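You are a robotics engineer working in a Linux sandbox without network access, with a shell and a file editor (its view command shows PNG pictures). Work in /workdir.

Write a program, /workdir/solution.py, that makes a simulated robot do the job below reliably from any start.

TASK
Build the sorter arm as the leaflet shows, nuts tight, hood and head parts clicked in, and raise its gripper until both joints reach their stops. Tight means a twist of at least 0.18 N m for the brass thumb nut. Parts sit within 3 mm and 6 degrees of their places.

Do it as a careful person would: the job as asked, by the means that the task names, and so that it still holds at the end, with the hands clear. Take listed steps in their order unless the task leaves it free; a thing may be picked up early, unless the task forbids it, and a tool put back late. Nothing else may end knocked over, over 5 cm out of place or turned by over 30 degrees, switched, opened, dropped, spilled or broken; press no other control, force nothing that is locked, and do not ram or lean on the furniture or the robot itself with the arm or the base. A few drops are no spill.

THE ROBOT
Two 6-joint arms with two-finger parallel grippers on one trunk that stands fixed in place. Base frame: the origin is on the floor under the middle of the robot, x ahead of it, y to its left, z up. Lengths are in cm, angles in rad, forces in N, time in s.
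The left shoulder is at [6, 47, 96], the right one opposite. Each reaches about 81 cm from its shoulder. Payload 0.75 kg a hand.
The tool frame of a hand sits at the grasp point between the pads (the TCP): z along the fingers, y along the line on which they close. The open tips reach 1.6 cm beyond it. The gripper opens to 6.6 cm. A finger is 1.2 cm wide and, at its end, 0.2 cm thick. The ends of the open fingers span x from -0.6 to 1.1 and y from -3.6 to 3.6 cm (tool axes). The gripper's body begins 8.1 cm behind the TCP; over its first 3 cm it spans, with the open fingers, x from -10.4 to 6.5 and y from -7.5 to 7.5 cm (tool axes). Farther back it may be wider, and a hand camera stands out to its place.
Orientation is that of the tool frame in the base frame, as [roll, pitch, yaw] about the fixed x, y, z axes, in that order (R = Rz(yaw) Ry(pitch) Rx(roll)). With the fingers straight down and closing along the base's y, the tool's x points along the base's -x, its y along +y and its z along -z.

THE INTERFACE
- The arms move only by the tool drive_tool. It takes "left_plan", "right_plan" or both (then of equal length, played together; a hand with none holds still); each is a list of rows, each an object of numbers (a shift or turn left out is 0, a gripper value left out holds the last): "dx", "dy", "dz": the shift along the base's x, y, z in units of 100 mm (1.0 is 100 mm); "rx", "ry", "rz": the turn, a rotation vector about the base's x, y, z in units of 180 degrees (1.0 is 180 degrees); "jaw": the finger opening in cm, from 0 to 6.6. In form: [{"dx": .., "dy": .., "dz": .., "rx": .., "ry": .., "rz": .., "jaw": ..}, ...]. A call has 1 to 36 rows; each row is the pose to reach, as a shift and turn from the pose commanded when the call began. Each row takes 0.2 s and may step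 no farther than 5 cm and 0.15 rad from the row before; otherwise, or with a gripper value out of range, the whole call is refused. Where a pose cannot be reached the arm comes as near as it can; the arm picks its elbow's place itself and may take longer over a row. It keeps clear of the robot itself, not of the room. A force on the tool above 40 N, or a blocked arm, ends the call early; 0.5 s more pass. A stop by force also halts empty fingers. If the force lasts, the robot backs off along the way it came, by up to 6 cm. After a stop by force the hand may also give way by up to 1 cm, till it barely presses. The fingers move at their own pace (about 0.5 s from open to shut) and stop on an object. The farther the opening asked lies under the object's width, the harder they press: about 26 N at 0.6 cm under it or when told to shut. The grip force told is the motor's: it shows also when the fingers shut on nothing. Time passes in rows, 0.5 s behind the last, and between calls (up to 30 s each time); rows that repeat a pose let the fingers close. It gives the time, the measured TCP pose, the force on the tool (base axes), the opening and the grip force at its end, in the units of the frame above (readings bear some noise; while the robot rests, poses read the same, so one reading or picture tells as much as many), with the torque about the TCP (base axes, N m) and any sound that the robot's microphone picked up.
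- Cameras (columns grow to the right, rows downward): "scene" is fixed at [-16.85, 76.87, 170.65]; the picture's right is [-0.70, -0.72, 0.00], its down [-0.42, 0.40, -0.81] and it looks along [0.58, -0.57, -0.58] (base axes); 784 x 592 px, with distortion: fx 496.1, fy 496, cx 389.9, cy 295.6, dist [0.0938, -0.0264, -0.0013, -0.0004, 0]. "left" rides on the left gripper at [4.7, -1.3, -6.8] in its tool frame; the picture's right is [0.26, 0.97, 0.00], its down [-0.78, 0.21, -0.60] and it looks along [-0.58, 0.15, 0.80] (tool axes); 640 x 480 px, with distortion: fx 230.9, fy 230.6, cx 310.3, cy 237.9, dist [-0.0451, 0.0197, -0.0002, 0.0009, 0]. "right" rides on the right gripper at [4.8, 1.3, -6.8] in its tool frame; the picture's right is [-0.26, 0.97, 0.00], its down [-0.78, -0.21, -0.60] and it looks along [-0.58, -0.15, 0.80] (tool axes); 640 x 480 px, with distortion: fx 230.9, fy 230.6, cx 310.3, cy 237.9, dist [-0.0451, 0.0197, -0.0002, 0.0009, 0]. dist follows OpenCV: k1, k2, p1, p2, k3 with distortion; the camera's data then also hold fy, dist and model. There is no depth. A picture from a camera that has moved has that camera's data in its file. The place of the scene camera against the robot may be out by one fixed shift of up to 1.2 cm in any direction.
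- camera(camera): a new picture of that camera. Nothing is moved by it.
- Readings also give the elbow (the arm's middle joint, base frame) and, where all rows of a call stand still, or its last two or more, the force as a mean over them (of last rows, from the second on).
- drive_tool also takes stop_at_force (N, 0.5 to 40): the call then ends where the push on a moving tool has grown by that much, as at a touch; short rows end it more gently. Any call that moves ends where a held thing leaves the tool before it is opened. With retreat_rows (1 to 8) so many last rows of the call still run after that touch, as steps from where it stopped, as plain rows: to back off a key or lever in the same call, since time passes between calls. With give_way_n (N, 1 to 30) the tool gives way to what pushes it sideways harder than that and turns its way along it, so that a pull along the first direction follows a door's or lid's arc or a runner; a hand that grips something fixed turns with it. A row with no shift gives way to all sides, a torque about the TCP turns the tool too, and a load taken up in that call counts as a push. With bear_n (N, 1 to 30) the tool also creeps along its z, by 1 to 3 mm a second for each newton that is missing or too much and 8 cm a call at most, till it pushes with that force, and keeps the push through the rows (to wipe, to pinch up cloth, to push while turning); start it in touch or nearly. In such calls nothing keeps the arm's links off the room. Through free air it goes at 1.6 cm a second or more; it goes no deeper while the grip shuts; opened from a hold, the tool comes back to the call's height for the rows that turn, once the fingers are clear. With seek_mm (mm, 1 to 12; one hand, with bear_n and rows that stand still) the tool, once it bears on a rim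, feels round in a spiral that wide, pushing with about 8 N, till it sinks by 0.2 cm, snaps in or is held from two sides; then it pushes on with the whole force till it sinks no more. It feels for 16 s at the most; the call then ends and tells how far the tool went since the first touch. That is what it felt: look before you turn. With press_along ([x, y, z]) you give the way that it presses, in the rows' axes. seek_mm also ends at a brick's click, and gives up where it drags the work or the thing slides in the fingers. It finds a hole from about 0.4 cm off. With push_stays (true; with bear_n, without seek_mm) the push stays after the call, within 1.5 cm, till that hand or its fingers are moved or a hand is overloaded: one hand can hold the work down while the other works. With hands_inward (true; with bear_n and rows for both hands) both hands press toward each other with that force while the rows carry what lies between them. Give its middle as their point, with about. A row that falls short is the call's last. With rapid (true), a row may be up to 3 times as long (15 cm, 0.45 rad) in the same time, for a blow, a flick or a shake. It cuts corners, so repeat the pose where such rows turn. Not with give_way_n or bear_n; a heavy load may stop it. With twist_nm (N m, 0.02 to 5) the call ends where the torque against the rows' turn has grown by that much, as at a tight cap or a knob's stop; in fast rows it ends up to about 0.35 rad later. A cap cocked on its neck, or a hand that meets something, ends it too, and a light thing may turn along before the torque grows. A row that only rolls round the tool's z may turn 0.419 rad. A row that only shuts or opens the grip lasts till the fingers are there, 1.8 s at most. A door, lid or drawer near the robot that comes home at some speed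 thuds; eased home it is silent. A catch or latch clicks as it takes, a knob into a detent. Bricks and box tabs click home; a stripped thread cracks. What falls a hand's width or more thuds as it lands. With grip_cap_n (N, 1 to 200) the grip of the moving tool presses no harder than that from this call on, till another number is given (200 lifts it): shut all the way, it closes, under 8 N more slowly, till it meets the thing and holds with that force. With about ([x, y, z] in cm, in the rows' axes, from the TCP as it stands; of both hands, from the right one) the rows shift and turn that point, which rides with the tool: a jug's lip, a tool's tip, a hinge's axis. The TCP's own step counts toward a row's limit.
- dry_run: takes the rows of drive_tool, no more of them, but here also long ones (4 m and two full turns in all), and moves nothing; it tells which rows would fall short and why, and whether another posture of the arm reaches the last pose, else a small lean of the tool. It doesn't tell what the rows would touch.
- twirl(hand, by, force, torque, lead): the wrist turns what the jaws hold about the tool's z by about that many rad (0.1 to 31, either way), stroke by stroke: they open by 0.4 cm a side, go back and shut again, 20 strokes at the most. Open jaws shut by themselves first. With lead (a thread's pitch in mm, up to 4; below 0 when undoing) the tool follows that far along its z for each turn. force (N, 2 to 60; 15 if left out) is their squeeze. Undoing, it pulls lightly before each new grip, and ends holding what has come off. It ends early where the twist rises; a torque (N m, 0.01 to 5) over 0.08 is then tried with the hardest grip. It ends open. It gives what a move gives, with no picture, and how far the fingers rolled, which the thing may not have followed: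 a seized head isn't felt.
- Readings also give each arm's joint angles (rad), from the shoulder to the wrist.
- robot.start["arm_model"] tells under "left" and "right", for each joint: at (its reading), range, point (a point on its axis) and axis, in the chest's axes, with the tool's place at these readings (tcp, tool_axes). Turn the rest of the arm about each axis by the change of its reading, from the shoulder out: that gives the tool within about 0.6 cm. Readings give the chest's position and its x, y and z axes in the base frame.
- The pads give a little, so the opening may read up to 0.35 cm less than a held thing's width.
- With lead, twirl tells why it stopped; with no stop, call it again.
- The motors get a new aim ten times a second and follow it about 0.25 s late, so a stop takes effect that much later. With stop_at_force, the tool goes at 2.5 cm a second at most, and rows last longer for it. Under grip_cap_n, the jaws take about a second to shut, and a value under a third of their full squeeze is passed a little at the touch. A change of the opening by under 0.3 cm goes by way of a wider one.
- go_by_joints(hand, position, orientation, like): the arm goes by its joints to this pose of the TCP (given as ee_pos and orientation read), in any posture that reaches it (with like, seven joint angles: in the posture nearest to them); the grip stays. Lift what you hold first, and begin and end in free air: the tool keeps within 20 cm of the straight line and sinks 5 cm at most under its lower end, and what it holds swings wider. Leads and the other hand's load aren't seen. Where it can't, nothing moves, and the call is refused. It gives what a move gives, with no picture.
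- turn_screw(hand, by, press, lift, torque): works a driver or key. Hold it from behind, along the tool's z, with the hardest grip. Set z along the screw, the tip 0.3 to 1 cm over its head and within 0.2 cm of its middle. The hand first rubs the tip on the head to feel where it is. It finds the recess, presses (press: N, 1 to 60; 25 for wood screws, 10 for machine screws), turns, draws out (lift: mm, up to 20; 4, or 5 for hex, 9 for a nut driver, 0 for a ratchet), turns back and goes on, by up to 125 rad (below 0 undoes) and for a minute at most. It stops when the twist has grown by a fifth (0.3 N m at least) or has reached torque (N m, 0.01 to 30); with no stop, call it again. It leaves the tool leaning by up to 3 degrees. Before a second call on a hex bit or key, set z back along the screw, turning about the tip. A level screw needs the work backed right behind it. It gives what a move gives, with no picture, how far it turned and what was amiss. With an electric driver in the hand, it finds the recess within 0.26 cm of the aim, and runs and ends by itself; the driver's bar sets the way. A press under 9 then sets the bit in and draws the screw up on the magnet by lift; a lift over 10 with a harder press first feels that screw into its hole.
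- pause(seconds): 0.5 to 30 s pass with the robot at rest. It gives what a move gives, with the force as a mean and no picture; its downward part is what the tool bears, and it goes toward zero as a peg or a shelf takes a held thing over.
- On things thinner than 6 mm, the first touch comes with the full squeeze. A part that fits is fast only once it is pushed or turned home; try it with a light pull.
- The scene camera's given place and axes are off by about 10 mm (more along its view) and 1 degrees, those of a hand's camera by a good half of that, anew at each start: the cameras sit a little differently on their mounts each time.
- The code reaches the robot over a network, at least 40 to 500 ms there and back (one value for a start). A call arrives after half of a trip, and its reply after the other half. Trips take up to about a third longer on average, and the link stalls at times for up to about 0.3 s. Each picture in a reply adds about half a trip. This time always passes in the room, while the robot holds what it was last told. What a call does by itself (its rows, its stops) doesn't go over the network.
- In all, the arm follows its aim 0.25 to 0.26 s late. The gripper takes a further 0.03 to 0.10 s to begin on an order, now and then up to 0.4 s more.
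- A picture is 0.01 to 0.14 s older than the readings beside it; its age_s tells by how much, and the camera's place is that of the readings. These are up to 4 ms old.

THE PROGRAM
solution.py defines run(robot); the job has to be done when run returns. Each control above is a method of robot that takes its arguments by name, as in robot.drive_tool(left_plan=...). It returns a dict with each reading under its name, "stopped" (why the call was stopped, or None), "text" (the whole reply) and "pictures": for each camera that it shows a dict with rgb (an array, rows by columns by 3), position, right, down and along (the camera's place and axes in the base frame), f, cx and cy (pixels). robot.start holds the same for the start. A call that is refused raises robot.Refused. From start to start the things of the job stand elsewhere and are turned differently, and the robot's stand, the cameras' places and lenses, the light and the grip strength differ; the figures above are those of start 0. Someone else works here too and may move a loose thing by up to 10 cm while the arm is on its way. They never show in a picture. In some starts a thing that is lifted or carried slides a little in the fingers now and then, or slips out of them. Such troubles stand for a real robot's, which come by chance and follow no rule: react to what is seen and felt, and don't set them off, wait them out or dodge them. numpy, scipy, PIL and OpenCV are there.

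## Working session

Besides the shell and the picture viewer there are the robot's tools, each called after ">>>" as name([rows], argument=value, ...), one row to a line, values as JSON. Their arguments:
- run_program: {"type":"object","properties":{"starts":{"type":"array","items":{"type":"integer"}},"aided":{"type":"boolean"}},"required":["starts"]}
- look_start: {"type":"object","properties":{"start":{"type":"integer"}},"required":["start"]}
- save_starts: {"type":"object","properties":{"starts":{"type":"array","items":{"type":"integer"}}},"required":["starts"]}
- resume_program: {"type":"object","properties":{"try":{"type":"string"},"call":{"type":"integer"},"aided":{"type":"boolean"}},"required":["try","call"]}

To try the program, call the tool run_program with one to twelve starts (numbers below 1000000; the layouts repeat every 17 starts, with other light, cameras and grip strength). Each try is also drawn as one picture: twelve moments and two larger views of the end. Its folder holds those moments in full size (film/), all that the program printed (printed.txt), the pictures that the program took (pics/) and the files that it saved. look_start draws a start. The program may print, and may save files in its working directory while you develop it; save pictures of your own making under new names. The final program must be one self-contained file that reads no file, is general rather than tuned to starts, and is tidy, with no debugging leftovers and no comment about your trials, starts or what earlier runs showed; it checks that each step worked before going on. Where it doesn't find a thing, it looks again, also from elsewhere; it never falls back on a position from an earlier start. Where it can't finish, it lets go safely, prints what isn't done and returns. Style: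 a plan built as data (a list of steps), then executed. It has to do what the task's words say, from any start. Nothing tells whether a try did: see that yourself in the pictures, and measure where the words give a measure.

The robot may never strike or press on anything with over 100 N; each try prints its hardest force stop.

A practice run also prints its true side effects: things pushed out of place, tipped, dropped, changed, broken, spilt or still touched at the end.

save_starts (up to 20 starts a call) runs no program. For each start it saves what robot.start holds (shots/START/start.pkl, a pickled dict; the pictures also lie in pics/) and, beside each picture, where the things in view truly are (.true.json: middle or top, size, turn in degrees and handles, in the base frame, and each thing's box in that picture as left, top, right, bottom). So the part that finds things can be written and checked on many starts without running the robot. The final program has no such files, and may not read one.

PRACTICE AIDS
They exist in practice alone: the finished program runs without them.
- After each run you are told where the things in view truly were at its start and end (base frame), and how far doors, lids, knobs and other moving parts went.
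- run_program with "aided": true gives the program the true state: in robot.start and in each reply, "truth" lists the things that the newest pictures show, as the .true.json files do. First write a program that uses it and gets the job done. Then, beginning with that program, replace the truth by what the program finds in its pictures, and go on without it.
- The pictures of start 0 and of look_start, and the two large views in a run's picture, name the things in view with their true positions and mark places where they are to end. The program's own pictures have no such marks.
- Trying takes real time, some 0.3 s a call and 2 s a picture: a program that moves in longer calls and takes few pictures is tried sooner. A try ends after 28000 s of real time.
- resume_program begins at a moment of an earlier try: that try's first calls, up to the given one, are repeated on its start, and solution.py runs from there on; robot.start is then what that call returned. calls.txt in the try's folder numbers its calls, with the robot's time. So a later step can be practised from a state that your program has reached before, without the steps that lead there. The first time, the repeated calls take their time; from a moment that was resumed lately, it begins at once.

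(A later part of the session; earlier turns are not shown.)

```bash
cd /workdir; cat src/e_arm.py
```

```text
# ---------------------------------------------------------------- the arms

class Trouble(Exception):
    """A step didn't go as planned."""


class Arm:
    """One arm. Poses are those of the true fingers; errors holds what the joint readings leave out:
    six joint offsets, a shift of the shoulder and a shift of the tool."""

    MAX_STRETCH, MAX_BIAS = 60.25, np.array([0.35, 0.35, 0.45, 0.02, 0.02, 0.02])

    def __init__(self, robot, side):
        self.robot, self.side = robot, side
        self.sign = 1 if side == 'left' else -1
        self.chain = Chain((6, 47 * self.sign, 96), -self.sign)
        self.errors = np.zeros(12)
        self.held = self.grasp = self.in_hand = self.gripped = None
        self.bias, self.clicks = np.zeros(6), 0
        self.take(robot.start)
        self.aim = self.order = self.sense = self.command = None
        data = robot.start['pictures'][side]
        left, _, right = np.linalg.svd(np.array([data['right'], data['down'], data['along']], float).T)
        self.mount = inv(self.reading) @ pose(data['position'], left @ right)
        self.relax()

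    def take(self, reply):
        def value(name):
            return reply[f'{self.side}_{name}']
        self.reply = reply
        self.reading = pose(value('ee_pos'), Rotation.from_euler('xyz', value('orientation')).as_matrix())
        self.angles = self.chain.inverse(self.reading, np.array(value('joint angles'))[[0, 1, 3, 4, 5, 6]])
        self.gap, self.force = value('finger_gap'), np.array(value('wrist_force'))
        self.twist = -float(self.reading[:3, 2] @ value('torque'))
        heard = str(reply.get('heard'))
        self.clicks += heard.count('snap') - heard.count('pop')

    def hold(self, part, grasp, in_hand):
        self.held, self.grasp, self.in_hand, self.gripped = part, grasp, in_hand, in_hand

    def relax(self, angles=None):
        """Lets the arm rest where it is (or at these angles) without pushing, and fixes the commanded pose there."""
        self.aim, self.sense = self.angles if angles is None else angles, np.zeros(6)
        self.order = self.order_for(self.aim)
        self.command = self.pose_for(self.order)
        try:
            self.take(self.robot.go_by_joints(
                hand=self.side, position=self.command[:3, 3].tolist(), like=self.reply[f'{self.side}_joint angles'],
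                orientation=Rotation.from_matrix(self.command[:3, :3]).as_euler('xyz').tolist()))
            fixed = not self.reply['stopped']
        except self.robot.Refused:
            fixed = False
        if not fixed:
            self.command = self.reading

    def order_for(self, angles):
        """The joint order that brings the readings to these angles, against sag and friction."""
        reach = norm((self.chain.links(angles)[1][3] - self.chain.shoulder)[:2])
        friction = np.array([0.0022, 0.003 + 0.00024 * reach, 0.006, 0.002, 0.0025, 0.0025])
        order = angles + friction * self.sense - (0, 0.00042 * reach, 0.008 + 0.006 * ramp(angles[2], 1.1, 0.7), 0, 0, 0)
        order[2] = max(order[2], ELBOW_SKEW + 0.06)
        return order

    def tool_at(self, angles, errors=None):
        errors = self.errors if errors is None else errors
        return shifted(self.chain.forward(angles + errors[:6]), errors[6:9]) @ pose(errors[9:])

    @property
    def tool(self):
        return self.tool_at(self.angles)

    def angles_for(self, tool):
        """The readings at which the fingers have this pose, or None if it is out of reach."""
        tool = shifted(tool @ pose(-self.errors[9:]), -self.errors[6:9])
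        angles = self.chain.inverse(tool) - self.errors[:6]
        bend = angles[2] - ELBOW_SKEW
        inside = (angles > JOINT_LOW).all() and (angles < JOINT_HIGH).all() and angles[4] > 0.15 and bend > 0.13
        return angles if inside and self.chain.stretch(tool) < self.MAX_STRETCH else None

    def pose_for(self, order):
        return nudged(self.chain.forward(order), self.bias)

    def rows_through(self, orders, pace):
        """Poses that lead through the joint orders in steps of at most pace (cm)."""
        poses, last = [], self.order
        for order in orders:
            for count in itertools.count(1):
                leg = [self.pose_for(q) for q in np.linspace(last, order, count + 1)]
                steps = [difference(b, a) for a, b in zip(leg, leg[1:])]
                if all(norm(step[:3]) < pace and norm(step[3:]) < min(0.125, 0.06 * pace) for step in steps):
                    break
            poses += leg[1:]
            last = order
        return poses

    def send(self, poses, jaw=None, **options):
        """Plays the poses; gives the reason if the robot stopped on the way."""
        for first in range(0, len(poses), 36):
            rows = []
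            for goal in poses[first:first + 36]:
                step = difference(goal, self.command) / (10, 10, 10, math.pi, math.pi, math.pi)
                rows.append(dict(zip(('dx', 'dy', 'dz', 'rx', 'ry', 'rz'), step.tolist()), **({} if jaw is None else {'jaw': jaw})))
            self.take(self.robot.drive_tool(**{self.side + '_plan': rows}, **options))
            self.command = goal
            stopped = self.reply['stopped'] or 'hand out of reach' in self.reply['text'] and f'the {self.side} arm fell short'
            if stopped:
                self.relax()
                return stopped
        return None

    def follow(self, path, pace=3.0, free=True, jaw=None, **options):
        """Drives the readings along a path of joint angles. In free air the remaining error is learnt."""
        orders = []
        for angles in path:
            self.sense = np.where(np.abs(angles - self.aim) > 0.0015, np.sign(angles - self.aim), self.sense)
            self.aim = angles
            orders.append(self.order_for(angles))
        poses = self.rows_through(orders, pace)
        self.order = orders[-1]
        stopped = self.send(poses + poses[-1:], jaw, **options)
        if free and not stopped and self.force[2] > 13:
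            self.relax()
            return f'something is in the way of the {self.side} hand'
        if free and not stopped:
            error = np.clip(difference(self.reading, self.chain.forward(self.aim)), -self.MAX_BIAS, self.MAX_BIAS)
            self.bias = np.clip(self.bias - 0.45 * error, -self.MAX_BIAS, self.MAX_BIAS)
        return stopped

    def line(self, *goals):
        """Joint angles along straight lines from the aim through the goals."""
        path, last = [], self.tool_at(self.aim)
        for goal in goals:
            step = difference(goal, last)
            count = int(max(norm(step[:3]) / 1.2, norm(step[3:]) / 0.1)) + 1
            path += [self.angles_for(nudged(last, step * (k + 1) / count)) for k in range(count)]
            last = goal
        if path[-1] is None:
            raise Trouble(f'the {self.side} arm does not reach')
        return [angles for angles in path if angles is not None]

    def glide(self, *goals, pace=1.25, **options):
        return self.follow(self.line(*goals), pace, **options)

    def aloft(self, tool, back=0.0):
        """Joint angles for the tool, drawn toward the shoulder by back or as far as its reach asks."""
        inward = unit((self.chain.shoulder - tool[:3, 3]) * (1, 1, 0))
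        postures = (self.angles_for(shifted(tool, distance * inward)) for distance in np.arange(back, 40, 0.3))
        return next((angles for angles in postures if angles is not None), None)

    def rise(self, height):
        angles = self.aloft(raised(self.tool, height))
        if angles is None:
            raise Trouble(f'the {self.side} arm does not reach')
        return self.glide(self.tool_at(angles))

    def settle(self, goal, tolerance=0.08, tries=3):
        """Comes down on the goal again and again, so that friction acts alike, till the fingers are there."""
        for _ in range(tries):
            error = difference(self.tool, goal)
            if norm(error[:2]) < tolerance and abs(error[2]) < 2.5 * tolerance and norm(error[3:]) < 0.15 * tolerance:
                break
            top = raised(goal, 1.0)
            top = top if self.angles_for(top) is not None else goal
            stopped = self.glide(top, goal)
            if stopped:
                raise Trouble(stopped)

    def touch_down(self, goal, deepest):
        """Goes down, from a little above the goal's height to deepest below it, till something bears the hand."""
        unloaded = self.force[2]
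        for depth in np.arange(0, deepest + 0.3, 0.4):
            stopped = self.glide(raised(goal, -depth), pace=0.6, free=False)
            lag = self.tool[2, 3] - goal[2, 3] + depth
            if stopped or lag > 0.7 or lag > 0.1 and self.force[2] > unloaded + 3:
                return True
        return False

    @property
    def rolled(self):
        return self.chain.sign * self.aim[5]

    def roll(self, angle, rest=2, **options):
        """Turns the last joint alone (above 0: clockwise as the hand sees it)."""
        count = int(abs(angle) / 0.4) + 1
        poses = [self.command @ pose(axes=rot_z(angle * (k + 1) / count)) for k in range(count)]
        step = np.array([0, 0, 0, 0, 0, self.chain.sign * angle])
        self.aim, self.order = self.aim + step, self.order + step
        return self.send(poses + poses[-1:] * rest, **options)

    def grip(self, jaw, squeeze=200):
        self.send([self.command] * 3, float(min(jaw, WIDE_OPEN)), grip_cap_n=squeeze)


class Calibration:
    """A Kalman filter over both arms' errors and the base's place (x, y, z, yaw), fed with sightings of the base."""

    ARM_SPREAD = [0.02, 0.02, 0.02, 0.05, 0.05, 0.05, 0.5, 0.5, 0.5, 0.1, 0.1, 0.1]
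    WOBBLE = np.array([0.08, 0.08, 0.08, 0.003, 0.003, 0.003])

    def __init__(self, arms):
        self.arms = arms
        self.state = np.r_[arms[0].errors, arms[1].errors, 0, 0, DESK + FEET, 0]
        self.covariance = np.diag(np.r_[self.ARM_SPREAD, self.ARM_SPREAD, 1, 1, 0.1, 1] ** 2)

    def base(self, state=None):
        x, y, z, yaw = (self.state if state is None else state)[24:]
        return pose((x, y, z), rot_z(yaw))

    def restart_base(self, frame):
        for index, value, spread in ((24, frame[0, 3], 10), (25, frame[1, 3], 10), (27, yaw_of(frame), 0.5)):
            self.state[index] = value
            self.covariance[index] = self.covariance[:, index] = 0
            self.covariance[index, index] = spread ** 2

    def loosen_base(self, distance):
        self.covariance[24:, 24:] += np.diag((distance * np.array([1, 1, 0, 0.06])) ** 2)

    def update(self, arm, angles, fit):
        """Takes in a fit of the base; gives the likeliest pose of the base in that camera's frame."""
        first = 12 * self.arms.index(arm)

        def sighted(values):
            eye = arm.tool_at(angles, values[first:first + 12]) @ pose(values[28:31], rot(values[31:])) @ arm.mount
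            return inv(eye) @ self.base(values[:28])

        def misfit(values):
            return difference(inv(fit.hinge) @ sighted(values) @ inv(fit.frame) @ fit.hinge, np.eye(4))

        start = values = np.r_[self.state, np.zeros(6)]
        covariance = np.diag(np.r_[np.zeros(24), 0.02, 0.02, 0, 0.0005, self.WOBBLE] ** 2)
        covariance[:28, :28] += self.covariance
        for _ in range(3):
            error = misfit(values)
            slopes = np.array([(misfit(values + 1e-5 * axis) - error) / 1e-5 for axis in np.eye(34)]).T
            gain = covariance @ slopes.T @ np.linalg.inv(slopes @ covariance @ slopes.T + 4 * np.linalg.inv(fit.information))
            values = start - gain @ (error + slopes @ (start - values))
        self.state, self.covariance = values[:28], (covariance - gain @ slopes @ covariance)[:28, :28]
        for number, each in enumerate(self.arms):
            each.errors = self.state[12 * number:12 * number + 12]
        return sighted(values)
```

```bash
cd /workdir; cat src/f_world.py
```

```text
# ---------------------------------------------------------------- what is on the desk

HALF_TURN, PINCH = pose(axes=rot_z(math.pi)), pose((0, 0, 1.0))


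@dataclass(eq=False)
class Thing:
    solid: Solid
    frame: np.ndarray
    kind: Kind = None
    seat: Seat = None
    sureness: float = 0.0
    surprises: int = 0


def clearance(solid, frame, things, within=2.5):
    return min([within] + [gap_between(solid, inv(thing.frame) @ frame, thing.solid, within) for thing in things])


def tipped_over(kind, frame, turn):
    """The part's pose after that turn about its core."""
    return pose(apply(frame, kind.core), rot(turn) @ frame[:3, :3]) @ pose(-kind.core)


def levelled(kind, frame):
    return tipped_over(kind, frame, np.cross(frame[:3, 2], UP) / np.sinc(tilt_of(frame) / math.pi))


class View:
    """A hand camera's picture, with the arm's readings at that moment."""

    def __init__(self, arm, data, tint):
        self.arm, self.angles, self.gap = arm, arm.angles, round(arm.gap, 2)
        self.picture = Picture(data, tint)

    @property
    def eye(self):
        return self.arm.tool_at(self.angles) @ self.arm.mount

    def blockers(self, things=()):
        into = inv(self.eye)
        return [(fingers(self.gap), inv(self.arm.mount))] + [(thing.solid, into @ thing.frame) for thing in things]

    def onto(self, pixels, height):
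        """Where the pixels' rays meet a level plane."""
        eye = self.eye
        rays = self.picture.rays(pixels) @ eye[:3, :3].T
        return eye[:3, 3] + rays * ((height - eye[2, 3]) / np.minimum(rays[:, 2:], -1e-3))


def fit_mount(view):
    """The camera's place on the hand, from the outline of the fingers."""
    mount = view.arm.mount
    fits = [Fit(view.picture, fingers(view.gap), inv(shifted(mount, (x, 0, z))), inv(mount), [0.6] * 3 + [0.005] * 3,
                search=36, reaches=(12, 10, 8, 5, 3)) for x in (-0.4, 0.4) for z in (-0.7, 0, 0.7)]
    return max(fits, key=lambda fit: fit.score)


def base_guesses(view, count=8):
    """Places on the desk at which the base's orange pieces would best cover the picture's orange."""
    orange = cv2.GaussianBlur(view.picture.looks(ORANGE), (0, 0), 5)
    orange = np.minimum(orange, 0.3) - 0.5 * np.minimum(cv2.GaussianBlur(orange, (0, 0), 18), 0.3)
    marks = np.array([middle for middle, material in zip(BASE.middles, BASE.materials) if material == ORANGE])
    marks = np.r_[marks, rectangle((PAD_X - 2, PAD_X + 2), (FRONT_Y - 1, FRONT_Y + 1), 1.9)]
    places = np.array([(x, y, DESK + FEET) for x in np.arange(25, 66, 1.2) for y in np.arange(-25, 32, 1.2)])
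    into, found = inv(view.eye), []
    for yaw in np.arange(0, 360, 6) * DEG:
        points = apply(into, (places[:, None] + marks @ rot_z(yaw).T).reshape(-1, 3))
        pixels = view.picture.pixels(ideal_of(points)).reshape(len(places), -1, 2)
        scores = (sample(orange, pixels) * view.picture.shows(points).reshape(len(places), -1)).sum(1)
        found += [(scores[k], pose(places[k], rot_z(yaw))) for k in np.argsort(-scores)[:12]]
    guesses = []
    for _, frame in sorted(found, key=lambda item: -item[0]):
        if all(norm(difference(frame, other) * (1, 1, 1, 0, 0, 12)) > 2.4 for other in guesses):
            guesses.append(frame)
            if len(guesses) == count:
                break
    return guesses


def blobs(view, colour, blockers, threshold):
    """Middle (px) and area (px) of each patch of that colour which the known things don't explain."""
    look = cv2.GaussianBlur(view.picture.looks(colour), (0, 0), 1.0)
    mask = cv2.morphologyEx((look > threshold).astype(np.uint8), cv2.MORPH_OPEN, np.ones((3, 3), np.uint8))
    rows, columns = np.nonzero(mask[::2, ::2])
    if len(rows):
        known = np.zeros(mask[::2, ::2].shape, np.uint8)
        known[rows, columns] = cast_all(blockers, view.picture.rays(2 * np.c_[columns, rows]))[2] >= 0
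        mask[cv2.dilate(cv2.resize(known, mask.shape[::-1], interpolation=cv2.INTER_NEAREST), np.ones((7, 7), np.uint8)) > 0] = 0
    mask = cv2.morphologyEx(mask, cv2.MORPH_CLOSE, np.ones((5, 5), np.uint8))
    _, _, stats, middles = cv2.connectedComponentsWithStats(mask)
    return [(middle, stat[4]) for middle, stat in zip(middles[1:], stats[1:]) if stat[4] >= 20]


def fit_loose(view, kind, frame, blockers, spread, search=0, reaches=(4, 3, 2), start=np.zeros(6)):
    """Fits a part that lies about; spread is along and about the desk's axes. Gives the fit and the part's pose."""
    eye = view.eye
    hinge = inv(eye) @ pose(apply(frame, kind.core))
    distance = norm(hinge[:3, 3])
    fit = Fit(view.picture, kind.solid, inv(eye) @ frame, hinge, spread, blockers, search, reaches, min(3.0, max(1.5, 45 / distance)), start)
    return fit, eye @ fit.frame


def turn_fits(view, kind, pixel, floor, blockers, keep=3):
    """The best fits of a part that stands upright on the floor behind that pixel, turned in any way."""
    eye, trials = view.eye, []
    place = view.onto(pixel, floor + kind.core[2])[0]
    distance = norm(place - eye[:3, 3])
    search = int(min(24, 300 / distance))
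    for yaw in np.arange(0, 360 / kind.folds, 15) * DEG:
        frame = pose(place, rot_z(yaw)) @ pose(-kind.core)
        outline = Outline(view.picture, kind.solid, inv(eye) @ frame, blockers, 110 / distance)
        if np.count_nonzero(outline.telling) > 8:
            trials.append((outline.best_shift(view.picture, inv(eye) @ frame, search)[1], frame))
    trials.sort(key=lambda trial: -trial[0])
    return [fit_loose(view, kind, frame, blockers, [2, 2, 0.4, 0.04, 0.04, 0.3], search, (4, 3, 3, 2)) for _, frame in trials[:keep]]


class Bench:
    """The robot's arms and all that is known about the things in front of them."""

    def __init__(self, robot):
        self.robot = robot
        self.arms = [Arm(robot, 'left'), Arm(robot, 'right')]
        self.calibration = Calibration(self.arms)
        self.tints = {'left': [], 'right': []}
        self.base = Thing(BASE, self.calibration.base())
        self.parts, self.mistakes, self.setbacks = [], [], []
        self.landmarks, self.shares = BASE, np.zeros(2)

    @property
    def desk(self):
        return self.calibration.base()[2, 3] - FEET

    @property
    def clicks(self):
        return sum(arm.clicks for arm in self.arms)

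    def loose(self, kind):
        return [part for part in self.parts if part.kind is kind and not part.seat]

    def part_in(self, seat):
        return next((part for part in self.parts if part.seat is seat), None)

    def missing(self):
        return [kind for kind in KINDS.values() if sum(part.kind is kind for part in self.parts) < kind.number]

    def look(self, arm, wide=False):
        """Takes a picture. Wide ones, which mostly show the desk, tell the camera's colour cast."""
        data, tints = self.robot.camera(camera=arm.side)['pictures'][arm.side], self.tints[arm.side]
        view = View(arm, data, None if wide or not tints else np.median(tints, axis=0))
        if wide:
            tints.append(view.picture.tint)
        if arm.held:
            arm.held.frame = arm.tool @ arm.in_hand
        mark('look')  # dev
        return view

    def move_base(self, frame):
        for part in self.parts:
            if part.seat:
                part.frame = frame @ inv(self.base.frame) @ part.frame
        self.base.frame = frame

    def renew_landmarks(self):
        """The parts that are in place help to find the base."""
        seated = [part for part in self.parts if part.seat and part.kind.colour != GLASS]
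        self.landmarks = Solid(self.base.solid.pieces + [
            piece for part in seated for piece in moved(inv(self.base.frame) @ part.frame, part.solid.pieces)])

    def move_joints(self, shares):
        """Takes the kit's arm, with the parts in its head, to be raised by these shares of its joints' ranges."""
        base = self.base.frame
        for part in filter(None, map(self.part_in, HEAD_POCKETS)):
            part.frame = base @ lifted(shares)[1] @ inv(base @ lifted(self.shares)[1]) @ part.frame
        self.shares, self.base.solid = shares, base_solid(shares)
        self.renew_landmarks()

    def sight_head(self, view):
        """Finds how far the kit's arm is raised; gives the head's distance from its end position, or None if it isn't seen."""
        base = inv(view.eye) @ self.base.frame
        head = Solid(forearm_pieces() + [piece for seat in HEAD_POCKETS if self.part_in(seat)
                                         for piece in moved(seat.frame, KINDS[seat.kind].solid.pieces)])

        def fit_at(shares):
            guess = base @ lifted(np.array(shares))[1]
            return Fit(view.picture, head, guess, guess @ pose(HEAD_MIDDLE), [1.5, 0.15, 1.5, 0.01, 0.05, 0.01], view.blockers(), 27, (8, 6, 4, 3, 2))

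        fit = fit_at(self.shares)
        if fit.score < 0.5:
            fit = max([fit, *map(fit_at, itertools.product(np.linspace(0, 1, 7), np.linspace(0, 1, 4)))], key=lambda each: each.evidence)
        keep('head', view, fit)  # dev
        if fit.score < 0.35 or fit.found < 15:
            return None
        seen = inv(base) @ fit.frame @ pose(HEAD_MIDDLE)

        def misfit(shares):
            return difference(seen, lifted(np.array(shares))[1] @ pose(HEAD_MIDDLE))[[0, 2, 4]] * (1, 1, 8)

        self.move_joints(np.array(min(itertools.product(np.linspace(0, 1, 41), repeat=2), key=lambda shares: norm(misfit(shares)))))
        note(' head', fit.score, fit.found, self.shares * JOINT_RANGES / DEG, misfit((1, 1)), joints_now())  # dev
        return norm(misfit((1, 1))[:2])

    def accept_base(self, view, fit):
        sighted = self.calibration.update(view.arm, view.angles, fit)
        self.move_base(view.eye @ sighted)

    def search_base(self, view):
        """Looks for the base anywhere in the picture."""
        fits = []
        for frame in base_guesses(view):
            guess = inv(view.eye) @ frame
            fits.append(Fit(view.picture, BASE, guess, guess, [2, 2, 2, 0.08, 0.08, 0.1], view.blockers(),
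                            search=10, reaches=(10, 8, 6, 5, 4, 3, 2)))
        fit = max(fits, key=lambda each: each.found)
        if fit.score < 0.4 or fit.found < 50:
            return None
        self.calibration.restart_base(view.eye @ fit.frame)
        self.accept_base(view, fit)
        return fit

    def fit_base(self, view):
        """Fits the base near its known place; it looks wider only if much of it should show and doesn't."""
        guess, hinge = inv(view.eye) @ self.calibration.base(), inv(view.arm.mount)
        blockers = view.blockers([part for part in self.parts if part.kind.colour == GLASS or not part.seat])
        spread = np.array([1, 1, 1, 0.05, 0.05, 0.05])
        fit = Fit(view.picture, self.landmarks, guess, hinge, 0.25 * spread, blockers)
        for search, reaches in ((21, (10, 8, 6, 4, 3, 2)), (39, (12, 10, 8, 6, 4, 3, 2))):
            if fit.score < 0.6 and fit.count > 80:
                wider = Fit(view.picture, self.landmarks, guess, hinge, 0.8 * spread, blockers, search, reaches)
                fit = wider if wider.score > 0.45 and wider.found > 1.15 * fit.found else fit
        keep('base', view, fit)  # dev
        return fit if max(fit.score, fit.merit - 0.08) > 0.33 and fit.found > 12 else None

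    def sight_base(self, view):
        """Refines the calibration by a picture taken in free air."""
        fit = self.fit_base(view)
        if fit:
            surprise = norm(difference(view.eye @ fit.frame, self.calibration.base())[:2])
            if self.parts and surprise > 0.6:
                self.calibration.loosen_base(0.3 * surprise)
            self.accept_base(view, fit)
        return fit

    def near(self, view, place, radius, things):
        """The things that may hide something at that place."""
        eye = view.eye[:3, 3]
        line = np.linspace(eye, place, 12)
        return [thing for thing in things if thing.solid.distance(apply(inv(thing.frame), line), radius + 2).min() < radius + 2]

    def spots(self, views, colour, known, reach, threshold):
        """Patches of a colour within the working area, grouped by place: lists of (area, view, pixel)."""
        groups = []
        for view in views:
            for pixel, area in blobs(view, colour, view.blockers(known), threshold):
                place = view.onto(pixel, self.desk + 1.8)[0]
                ahead, aside = np.abs(place - self.base.frame[:3, 3])[:2]
                size = area * (norm(place - view.eye[:3, 3]) / view.picture.focal) ** 2
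                if ahead < reach and aside < reach + 49 and 0.8 < size < 70:
                    group = next((group for middle, group in groups if norm(middle - place) < 2.0), None)
                    if group is None:
                        groups.append((place, group := []))
                    group.append((area, view, pixel))
        return [(place, sorted(group, key=lambda spot: -spot[0])) for place, group in groups]

    def weigh(self, views, kind, frame, known):
        """How well a part at that pose agrees with all the views, and the pose refined by them."""
        merits, weights, steps = [0.3], [25.0], [np.zeros(6)]
        for view in views:
            core = apply(frame, kind.core)
            if view.picture.shows(apply(inv(view.eye), core[None]))[0] and norm(core - view.eye[:3, 3]) < 48:
                blockers = view.blockers(self.near(view, core, kind.radius, known))
                fit, found = fit_loose(view, kind, frame, blockers, [0.3, 0.3, 0.3, 0.04, 0.04, 0.05], 4, (3, 2))
                merits.append(fit.merit)
                weights.append(fit.count)
                steps.append(difference(found, frame))
        step = np.average(steps, axis=0, weights=np.array(weights) * np.array(merits) ** 3)
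        return np.average(merits, weights=weights), nudged(frame, step)

    def candidates(self, views, kinds, known, reach, threshold):
        """Each way to read a patch in the views as one of these kinds of part: (merit, part), the best first."""
        found = []
        for colour in {kind.colour for kind in kinds}:
            for place, group in self.spots(views, colour, known, reach, threshold):
                for kind in (kind for kind in kinds if kind.colour == colour):
                    fits = [each for _, view, pixel in group[:2] for each in turn_fits(
                        view, kind, pixel, self.desk + 0.4, view.blockers(self.near(view, place, kind.radius, known)))]
                    frames = [frame for fit, frame in sorted(fits, key=lambda each: -each[0].merit)[:4] if fit.merit > 0.35]
                    tried = []
                    for frame in frames + [frame @ HALF_TURN for frame in frames[:kind.folds == 1]]:
                        if all(norm(difference(frame, other) * (1, 1, 1, 3, 3, 3)) > 0.7 for other in tried):
                            tried.append(frame)
                            merit, frame = self.weigh(views, kind, frame, known)
                            merit -= 0.1 * sum(other is kind and norm(at - frame[:3, 3]) < 1.5 for other, at in self.mistakes)
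                            found.append((merit, Thing(kind.solid, frame, kind)))
        return sorted(found, key=lambda each: -each[0])

    def take_stock(self, views, reach=21):
        """Adds the parts that the views show and that aren't known yet; no two of them share a place on the desk."""
        for threshold in (0.5, 0.35, 0.65):
            for merit, part in self.candidates(views, self.missing(), [self.base] + self.parts, reach, threshold):
                beside = [Thing(other.solid, raised(other.frame, part.frame[2, 3] - other.frame[2, 3])) for other in self.parts]
                if merit > 0.4 and part.kind in self.missing() and clearance(part.solid, part.frame, beside) > -0.2:
                    self.parts.append(part)

    def fit_part(self, view, part, frame, slack):
        """Fits a part within about slack (cm) of that pose. It stands level unless the picture says otherwise."""
        kind = part.kind
        others = [thing for thing in [self.base] + self.parts if thing is not part]
        blockers = view.blockers(self.near(view, apply(frame, kind.core), kind.radius, others))
        turn = 0.03 + 0.08 * slack
        starts = [np.array([0, 0, z * min(slack, 0.5), 0, 0, yaw * turn]) for z, yaw in ((0, 0), (1, 0), (-1, 0), (0, 1), (0, -1))]

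        def best(guess, tipping):
            spread = [slack, slack, 0.15 + 0.3 * slack, tipping, tipping, turn]
            fits = [fit_loose(view, kind, guess, blockers, spread, 0, (4, 3, 2))]
            fits += [fit_loose(view, kind, guess, blockers, spread, int(10 + 24 * slack), (8, 6, 4, 3, 2), start) for start in starts]
            return max(fits, key=lambda each: each[0].evidence)

        fit, found = best(levelled(kind, frame), 0.012)
        guesses = [found, frame]
        if slack > 1 and fit.merit < 0.75:
            guesses += [tipped_over(kind, found, 20 * DEG * rot_z(heading)[0]) for heading in np.arange(0, 360, 60) * DEG]
        tipped, tipped_frame = max((best(guess, turn) for guess in guesses), key=lambda each: each[0].evidence)
        lead = (tipped.evidence - fit.evidence) / max(fit.count, 1)
        if tilt_of(tipped_frame) > 2.5 * DEG and lead > (0.1 if tilt_of(frame) < 8 * DEG else -0.04):
            return tipped, tipped_frame
        return fit, found

    def sight_part(self, view, part, slack):
        fit, frame = self.fit_part(view, part, part.frame, slack)
        keep('part', view, fit)  # dev
        if fit.merit < 0.25:
            return None
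        part.frame = frame
        return fit

    def check_turn(self, view, part, fit):
        """Weighs whether a part that was just sighted lies the other way round, and if so turns it in the mind."""
        if part.kind.folds == 1:
            other, frame = self.fit_part(view, part, part.frame @ HALF_TURN, 0.3)
            part.sureness += fit.evidence - other.evidence
            note(' turn', fit.merit, other.merit, fit.evidence, other.evidence)  # dev
            if part.sureness < 0:
                part.frame, part.sureness = frame, -part.sureness
                raise Trouble('it lies the other way round')

    def sight_held(self, view):
        """Fits the part in the fingers. It stays close to how it was gripped unless the picture shows that it slid."""
        arm, into = view.arm, inv(view.arm.mount)
        blockers = view.blockers(self.near(view, arm.held.frame[:3, 3], arm.held.kind.radius, [self.base]))

        def fit_within(search, shift, turn):
            spread = shift, 0.05, shift, min(turn, 0.03), turn, max(0.03, 0.5 * turn)
            return Fit(view.picture, arm.held.solid, into @ arm.gripped, into @ PINCH, spread, blockers, search, (8, 6, 4, 3, 2))

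        fit = firm = fit_within(0, 0.15, 0.008)
        for search, shift, turn in ((0, 0.3, 0.1), (12, 0.3, 0.1), (30, 0.6, 0.25)):
            if fit.merit < (0.6 if search else 0.85):
                wider = fit_within(search, shift, turn)
                fit = wider if wider.evidence > fit.evidence + 0.1 * fit.count + 3 else fit
        keep('held', view, fit)  # dev
        fit.level = int(fit is not firm)  # dev
        if fit.merit > 0.3:
            arm.in_hand = arm.mount @ fit.frame
            arm.held.frame = arm.tool @ arm.in_hand
            if fit is not firm:
                arm.gripped = arm.in_hand
        return fit
```

```bash
cd /workdir; cat src/g_plan.py
```

```text
# ---------------------------------------------------------------- choosing grasps and ways

BACKDROP = Solid([slab(PLAIN, [(18, 0), (40, 0), (40, 28), (35, 28)], 1, (-24, 24))])
MAST = Solid([peg(PLAIN, 0, 0, (60, 200), 10, 8)])
HOVER, PICK_HOVER, FREE, RELAY_COST = 1.5, 4.0, 2.0, 3.0
STROKE, NUT_OPEN, NUT_HOLD = 2.2, 3.5, np.array([0, 0, 1.2])
HOOK_SPOT, HOOK_CLEAR, HOOK_BEARING, BACKED_OFF = np.array([15.9, ARM_Y, HEAD_TOP - 0.4]), 0.9, 0.15, pose((0, 0, -8))
RESTS = [seat.place[:2] for seat in (BOARD_PINS, BATTERY_BAY, CRADLES[1], *STRAP_POSTS)] + [
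    (x, y) for x in (2, 5, 8, 16) for y in (5.2, 6.6)]


@dataclass(frozen=True, eq=False)
class Grasp:
    """The tool's pose in the part's frame."""
    tool: np.ndarray
    width: float
    play: float
    lean: int
    cost: float

    @property
    def wide(self):
        return min(self.width + 1.3, WIDE_OPEN)

    @property
    def loose(self):
        return min(self.width + 0.6, WIDE_OPEN)


@functools.lru_cache(maxsize=None)
def grasps_of(kind):
    """Each grip with the hand leaning about its closing line. A lean with the camera on top gives the better view."""
    grasps = []
    for grip in kind.grips:
        leans = [lean for lean in (0, 3, 6, 10, 15, 20, 25, 30, 35, 40, 45) if lean <= grip.lean]
        for yaw, flip, spot, lean in itertools.product(grip.yaws, (-90, 90), grip.spots, leans + [-a for a in leans[1:]]):
            axes = rot_z((yaw + flip) * DEG) @ DOWN @ rot_y(lean * DEG)
            tip = spot + 0.3 * axes[:, 2] * (1, 1, 0) + UP * abs(axes[2, 0]) * (0.6 if lean > 0 else 1.0)
            cost = grip.cost + 0.1 * grip.spots.index(spot) + abs(lean) / (60 if lean > 0 else 30) + (lean / 45) ** 2
            grasps.append(Grasp(pose(tip - TIP * axes[:, 2], axes), grip.width, grip.play, lean, cost))
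    return sorted(grasps, key=lambda grasp: grasp.cost)


class Room:
    """The obstacles, apart from one part that is being handled. The margins kept from them may be eased."""

    def __init__(self, bench, but=None, ease=0.0):
        self.desk, self.ease = bench.desk, ease
        self.things = [bench.base, Thing(BACKDROP, pose(bench.base.frame[:3, 3])), Thing(MAST, pose()),
                       *(part for part in bench.parts if part is not but)]

    def finger_room(self, tool, gap):
        return clearance(padded_fingers(gap), tool, self.things)

    def body_room(self, arm, angles):
        tool, joints = arm.tool_at(angles), arm.chain.links(angles)[1]
        forearm = np.linspace(joints[2], joints[3], 16)
        return min(clearance(HAND_BODY, tool, self.things), apply(tool, HAND_BODY.corners)[:, 2].min() - self.desk - 2,
                   *(thing.solid.distance(apply(inv(thing.frame), forearm), 7).min() - 4 for thing in self.things))

    def cost(self, arm, tool, gap, rise, finger_margin):
        """How awkward it is to come down on that pose from rise above it (infinite: it can't be done)."""
        tools = [raised(tool, height) for height in (0, rise / 2, rise)]
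        postures = [arm.angles_for(each) for each in tools]
        if any(angles is None for angles in postures):
            return math.inf
        body = finger = math.inf
        for each, angles in zip(tools, postures):
            body = min(body, self.body_room(arm, angles) + self.ease)
            finger = min(finger, self.finger_room(each, gap) + self.ease) if body > 0.4 else 0
            if body < 0.4 or finger < finger_margin:
                return math.inf
        limits = np.minimum(postures[0] - JOINT_LOW, JOINT_HIGH - postures[0])[[3, 4, 5]].min()
        stretch = max(map(arm.chain.stretch, tools))
        return float(2 * ramp(body, 1.6, 0.4) + ramp(finger, finger_margin + 0.3, finger_margin)
                     + ramp(stretch, 57.5, 60.2) + 1.5 * ramp(stretch, 59.6, 60.2) + 2 * ramp(limits, 0.25, 0))

    def spare(self, arm, angles):
        """The clearance of the hand and of what it holds."""
        tool = arm.tool_at(angles)
        spare = min(self.body_room(arm, angles) + 0.5, self.finger_room(tool, round(arm.gap, 1)), apply(tool, (0, 0, TIP))[2] - self.desk - 1)
        if arm.held:
            frame = tool @ arm.in_hand
            lowest = apply(frame, arm.held.solid.corners)[:, 2].min()
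            spare = min(spare, clearance(arm.held.solid, frame, self.things), lowest - self.desk - 1)
        return spare

    def way_out(self, arm, start):
        """Joint angles along the straight line on which the hand gets clear soonest."""
        tool, first, ways = arm.tool_at(start), self.spare(arm, start), []
        for slope, heading in [(0, 0), *itertools.product((0.3, 0.9), np.arange(0, 360, 45) * DEG)]:
            path, spares = [start], [first]
            while len(path) < 8 and spares[-1] < FREE:
                angles = arm.angles_for(shifted(tool, 1.2 * len(path) * unit(rot_z(heading) @ (slope, 0, 1))))
                if angles is None:
                    break
                path.append(angles)
                spares.append(min(self.spare(arm, angles), FREE))
            ways.append((sum(FREE - spare for spare in spares) + (9 - len(path)) * (FREE - spares[-1])
                         + 10 * (first - min(spares)) + slope, path))
            if not slope and spares[-1] >= FREE and len(path) < 4:
                break
        return min(ways, key=lambda way: way[0])[1]

    def way_is_free(self, arm, path, margin):
        ends = [(arm.tool_at(end)[:3, 3], self.spare(arm, end)) for end in (path[0], path[-1])]
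        for first, second in zip(path, path[1:]):
            step = difference(arm.tool_at(second), arm.tool_at(first))
            count = int((norm(step[:3]) + 15 * np.abs(second - first).max()) / 2.5) + 1
            for angles in np.linspace(first, second, count + 1)[1:]:
                place = arm.tool_at(angles)[:3, 3]
                if self.spare(arm, angles) < min(margin, *(spare - 0.2 + 0.1 * norm(place - end) for end, spare in ends)):
                    return False
        return True

    def way(self, arm, goal):
        """Joint angles that lead to the goal: out into free air, across (higher up if need be) and in."""
        leave, enter = self.way_out(arm, arm.aim), self.way_out(arm, goal)
        ends = leave[-1], enter[-1]
        for margin in (FREE, 1.2, 0.6):
            for height, back in ((0, 0), (8, 0), (14, 0), (8, 8), (19, 0), (14, 8), (24, 0), (24, 8), (30, 4), (30, 12)):
                vias = [arm.aloft(raised(tool, max(0.0, self.desk + height - tool[2, 3])), back) for tool in map(arm.tool_at, ends)]
                if all(via is not None for via in vias) and self.way_is_free(arm, [ends[0], *vias, ends[1]], margin):
                    return [*leave, *vias, *enter[::-1]]
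        raise Trouble(f'no free way for the {arm.side} arm')


def turns_of(kind, frame):
    """The poses in which the part is the same as in this one."""
    return [frame @ pose(axes=rot_z(2 * math.pi * k / kind.folds)) for k in range(kind.folds)]


def canted(kind, grasp, angle):
    """The part tipped across the closing line, as little raised as keeps its lowest edge on the seat."""
    frame = pose(axes=rot(np.cross(grasp.tool[:3, 1], UP) * angle * DEG))
    return raised(frame, -apply(frame, kind.solid.corners)[:, 2].min()) if angle else frame


@dataclass(frozen=True)
class Landing:
    """A way to put a part into its seat; cant is the part's pose relative to the seat as it is let go."""
    cost: float
    arm: Arm
    grasp: Grasp
    cant: np.ndarray


def landings(bench, room, seat, arms, grasps):
    """The ways to put a part into its seat, the best first; tipped ones only where the hand has no room otherwise."""
    frame, found = bench.base.frame @ seat.frame, []
    for angles in ((0,), (4, -4), (7, -7), (10, -10)):
        for arm, grasp, angle in itertools.product(arms, grasps, angles):
            cant = canted(KINDS[seat.kind], grasp, angle)
            cost = room.cost(arm, frame @ cant @ grasp.tool, grasp.loose, seat.entry + HOVER, 0.05)
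            if cost < math.inf:
                roll = arm.chain.sign * arm.angles_for(frame @ cant @ grasp.tool)[5]
                cost += (0.1 * abs(roll + STROKE) + max(roll, 0) + 0.1 * abs(grasp.lean)) * seat.threaded
                cost += sum(failed is arm and abs(line @ grasp.tool[:3, 1] - 1) < 0.1 for failed, line in bench.setbacks)
                found.append(Landing(grasp.cost + cost + 0.3 * abs(angle), arm, grasp, cant))
        if any(landing.cost < 3.2 for landing in found):
            break
    return sorted(found, key=lambda landing: landing.cost)


def pick_cost(room, arm, kind, frame, grasp):
    """The cost of picking a part up with that grasp, and the part's pose to go by."""
    options = []
    for turn in turns_of(kind, frame):
        tool = turn @ grasp.tool
        angles = arm.angles_for(tool)
        if angles is not None:
            options.append((0.15 * abs(angles[5]) + 0.5 * ramp(arm.chain.stretch(tool), 50, 60) + 5 * abs(tool[2, 1]), turn))
    best = math.inf, None
    for cost, turn in sorted(options, key=lambda option: option[0]):
        if cost < best[0]:
            best = min(best, (cost + room.cost(arm, turn @ grasp.tool, grasp.wide, PICK_HOVER, 0.15), turn), key=lambda option: option[0])
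    return best


@dataclass(frozen=True)
class Leg:
    """One pick: the arm, the grasp, the part's pose to go by, and where to set it down if it is to be gripped anew."""
    cost: float
    arm: Arm
    grasp: Grasp
    frame: np.ndarray
    rest: np.ndarray = None


NO_LEG = Leg(math.inf, None, None, None)


def direct_leg(room, kind, frame, options, limit=math.inf):
    best = NO_LEG
    for landing in options:
        if landing.cost < min(best.cost, limit):
            cost, turn = pick_cost(room, landing.arm, kind, frame, landing.grasp)
            best = min(best, Leg(landing.cost + cost, landing.arm, landing.grasp, turn), key=lambda leg: leg.cost)
    return best


def resting_poses(bench, room, kind):
    """Poses in which a part stands safely on something flat on the base, each with a cost for a narrow footing."""
    bottom = kind.solid.corners[kind.solid.corners[:, 2] < kind.solid.low[2] + 0.2]
    for (x, y), yaw in itertools.product(RESTS, np.arange(0, 360 / kind.folds, 30) * DEG):
        frame = bench.base.frame @ pose((x, y, 0), rot_z(yaw))
        things = [(thing.solid, inv(frame) @ thing.frame) for thing in room.things]
        for footing, cost in ((1.3, 0), (0.72, 3)):
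            half_x, half_y = np.minimum(0.9 * bottom.max(0)[:2], (1.3, footing))
            feet = np.r_[rectangle((-half_x, half_x), (-half_y, half_y), 12), [(0, 0, 12)]]
            heights = np.array([12 - cast_all([(solid, shifted(at, -foot)) for solid, at in things], -UP[None])[0][0] for foot in feet])
            if np.isfinite(heights).all() and np.ptp(heights) < 0.05:
                frame = raised(frame, heights.min() - kind.solid.low[2])
                if clearance(kind.solid, raised(frame, 0.35), room.things) > 0.3:
                    yield cost, frame
                break


def relay_leg(bench, room, part, options):
    """The best pick from which the part can be set down on the base, to go on to its seat from there."""
    picks = []
    for grasp, arm in itertools.product(grasps_of(part.kind), bench.arms):
        cost, turn = pick_cost(room, arm, part.kind, part.frame, grasp) if grasp.lean % 10 == 0 else (math.inf, None)
        if cost < math.inf:
            picks.append(Leg(grasp.cost + cost, arm, grasp, turn))
    picks.sort(key=lambda pick: pick.cost)
    best = NO_LEG
    for risk, rest in sorted(resting_poses(bench, room, part.kind), key=lambda each: each[0]) if picks else ():
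        onward = risk + direct_leg(room, part.kind, rest, options, best.cost - risk - picks[0].cost - 0.3).cost
        for pick in picks:
            if onward + pick.cost < best.cost - 0.3:
                cost, turn = pick_cost(room, pick.arm, part.kind, rest, pick.grasp)
                best = min(best, Leg(onward + pick.cost + cost, pick.arm, pick.grasp, pick.frame, turn), key=lambda leg: leg.cost)
    return best


def plan_leg(bench, part, seat):
    room = Room(bench, part)
    options = landings(bench, room, seat, bench.arms, grasps_of(part.kind))
    leg = direct_leg(room, part.kind, part.frame, options)
    if options and leg.cost > options[0].cost + RELAY_COST:
        relay = relay_leg(bench, room, part, options)
        if relay.cost + RELAY_COST / 2 < leg.cost:
            return replace(relay, cost=relay.cost + RELAY_COST / 2)
    return leg


def best_of(options, trouble):
    """The cheapest of (cost, ...) options, without its cost."""
    cost, *best = min(options, key=lambda option: option[0], default=(math.inf,))
    if cost == math.inf:
        raise Trouble(trouble)
    return best


def plan_press(bench, part):
    """The arm, and the pose in which its shut fingertips touch the middle of the part's top."""
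    room = Room(bench, part)
    top = apply(part.frame, (0, 0, 12 - part.solid.cast(12 * UP, -UP[None])[0][0]))
    options = []
    for arm, yaw, lean in itertools.product(bench.arms, range(0, 360, 45), range(-30, 31, 10)):
        tool = pose(top, part.frame[:3, :3] @ rot_z(yaw * DEG) @ DOWN @ rot_y(lean * DEG)) @ pose((-0.6 * np.sign(lean), 0, -TIP))
        options.append((abs(lean) / 30 + room.cost(arm, tool, 0.0, 3.0, 0.1), arm, tool))
    return best_of(options, 'no hand can press on it')


def spin_pose(seat_frame, axes, height=0.0):
    """The hand around a nut that is that high above its seat."""
    return pose(apply(seat_frame, (0, 0, 1.15 + 0.6 * height)), axes) @ pose(-NUT_HOLD)


def plan_spin(bench, nut):
    """The arm, and its axes at the start of a stroke, to turn a nut by the last joint alone with as little lean as can be."""
    room, frame, options = Room(bench, nut), bench.base.frame @ nut.seat.frame, []
    for arm, lean in itertools.product(bench.arms, range(16)):
        inward = unit((arm.chain.shoulder - frame[:3, 3]) * (1, 1, 0))
        tool = spin_pose(frame, rot(np.cross(UP, inward) * lean * DEG) @ rot_z(math.atan2(-inward[1], -inward[0])) @ DOWN)
        angles = arm.angles_for(tool)
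        if angles is not None:
            tool = tool @ pose(axes=rot_z(-STROKE - arm.chain.sign * angles[5]))
            costs = [room.cost(arm, tool @ pose(axes=rot_z(roll)), NUT_OPEN, 2.4, 0.0) for roll in np.linspace(0, 2 * STROKE, 7)]
            options.append((0.3 * lean + max(costs), arm, tool[:3, :3]))
    return best_of(options, 'no hand can turn it')


def hook(base, axes, shares, sink=HOOK_CLEAR):
    """The open hand with its lower fingertip that far under the head's plate; it has those axes while the head is down."""
    tip = np.array([0.5, -np.sign(axes[2, 1]) * WIDE_OPEN / 2, TIP])
    return base @ lifted(shares)[1] @ pose(HOOK_SPOT - sink * UP, axes) @ pose(-tip)


def lift_path(shares, count):
    """The shares of the joints on the way to their stops: the upper arm gives way first."""
    between = np.array([1, shares[1]])
    return [*np.linspace(shares, between, count + 1), *np.linspace(between, np.ones(2), count + 1)[1:]]


def plan_lift(bench):
    """The arm, and its axes on the base, to lift the head from the front or from a side."""
    room, base, options = Room(bench), bench.base.frame, []
    for arm, swing, dip, flip in itertools.product(bench.arms, range(-90, 91, 15), (5, 10, 15), (90, -90)):
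        axes = rot_z((180 + swing) * DEG) @ rot_y((90 + dip) * DEG) @ rot_z(flip * DEG)
        tools = [hook(base, axes, shares) for shares in lift_path(bench.shares, 2)]
        tools = [tools[0] @ BACKED_OFF, *tools, hook(base, axes, np.ones(2), -3), tools[-1] @ BACKED_OFF]
        postures = [arm.angles_for(tool) for tool in tools]
        if all(angles is not None for angles in postures) and np.abs(np.diff(postures, axis=0)).max() < 0.9:
            body = min(room.body_room(arm, angles) for angles in postures)
            finger = room.finger_room(tools[1], WIDE_OPEN)
            limits = min(np.minimum(angles - JOINT_LOW, JOINT_HIGH - angles).min() for angles in postures)
            if body > 0.8 and finger > 0.3:
                cost = abs(dip - 10) / 15 + 2 * ramp(body, 2.5, 0.8) + 2 * ramp(finger, 0.7, 0.3) + 2 * ramp(limits, 0.3, 0)
                cost += sum(failed is arm and line @ axes[:, 2] > 0.9 for failed, line in bench.setbacks)
                options.append((cost + 1.5 * ramp(max(map(arm.chain.stretch, tools)), 45, 60), arm, axes))
    return best_of(options, 'no hand reaches the head')
```

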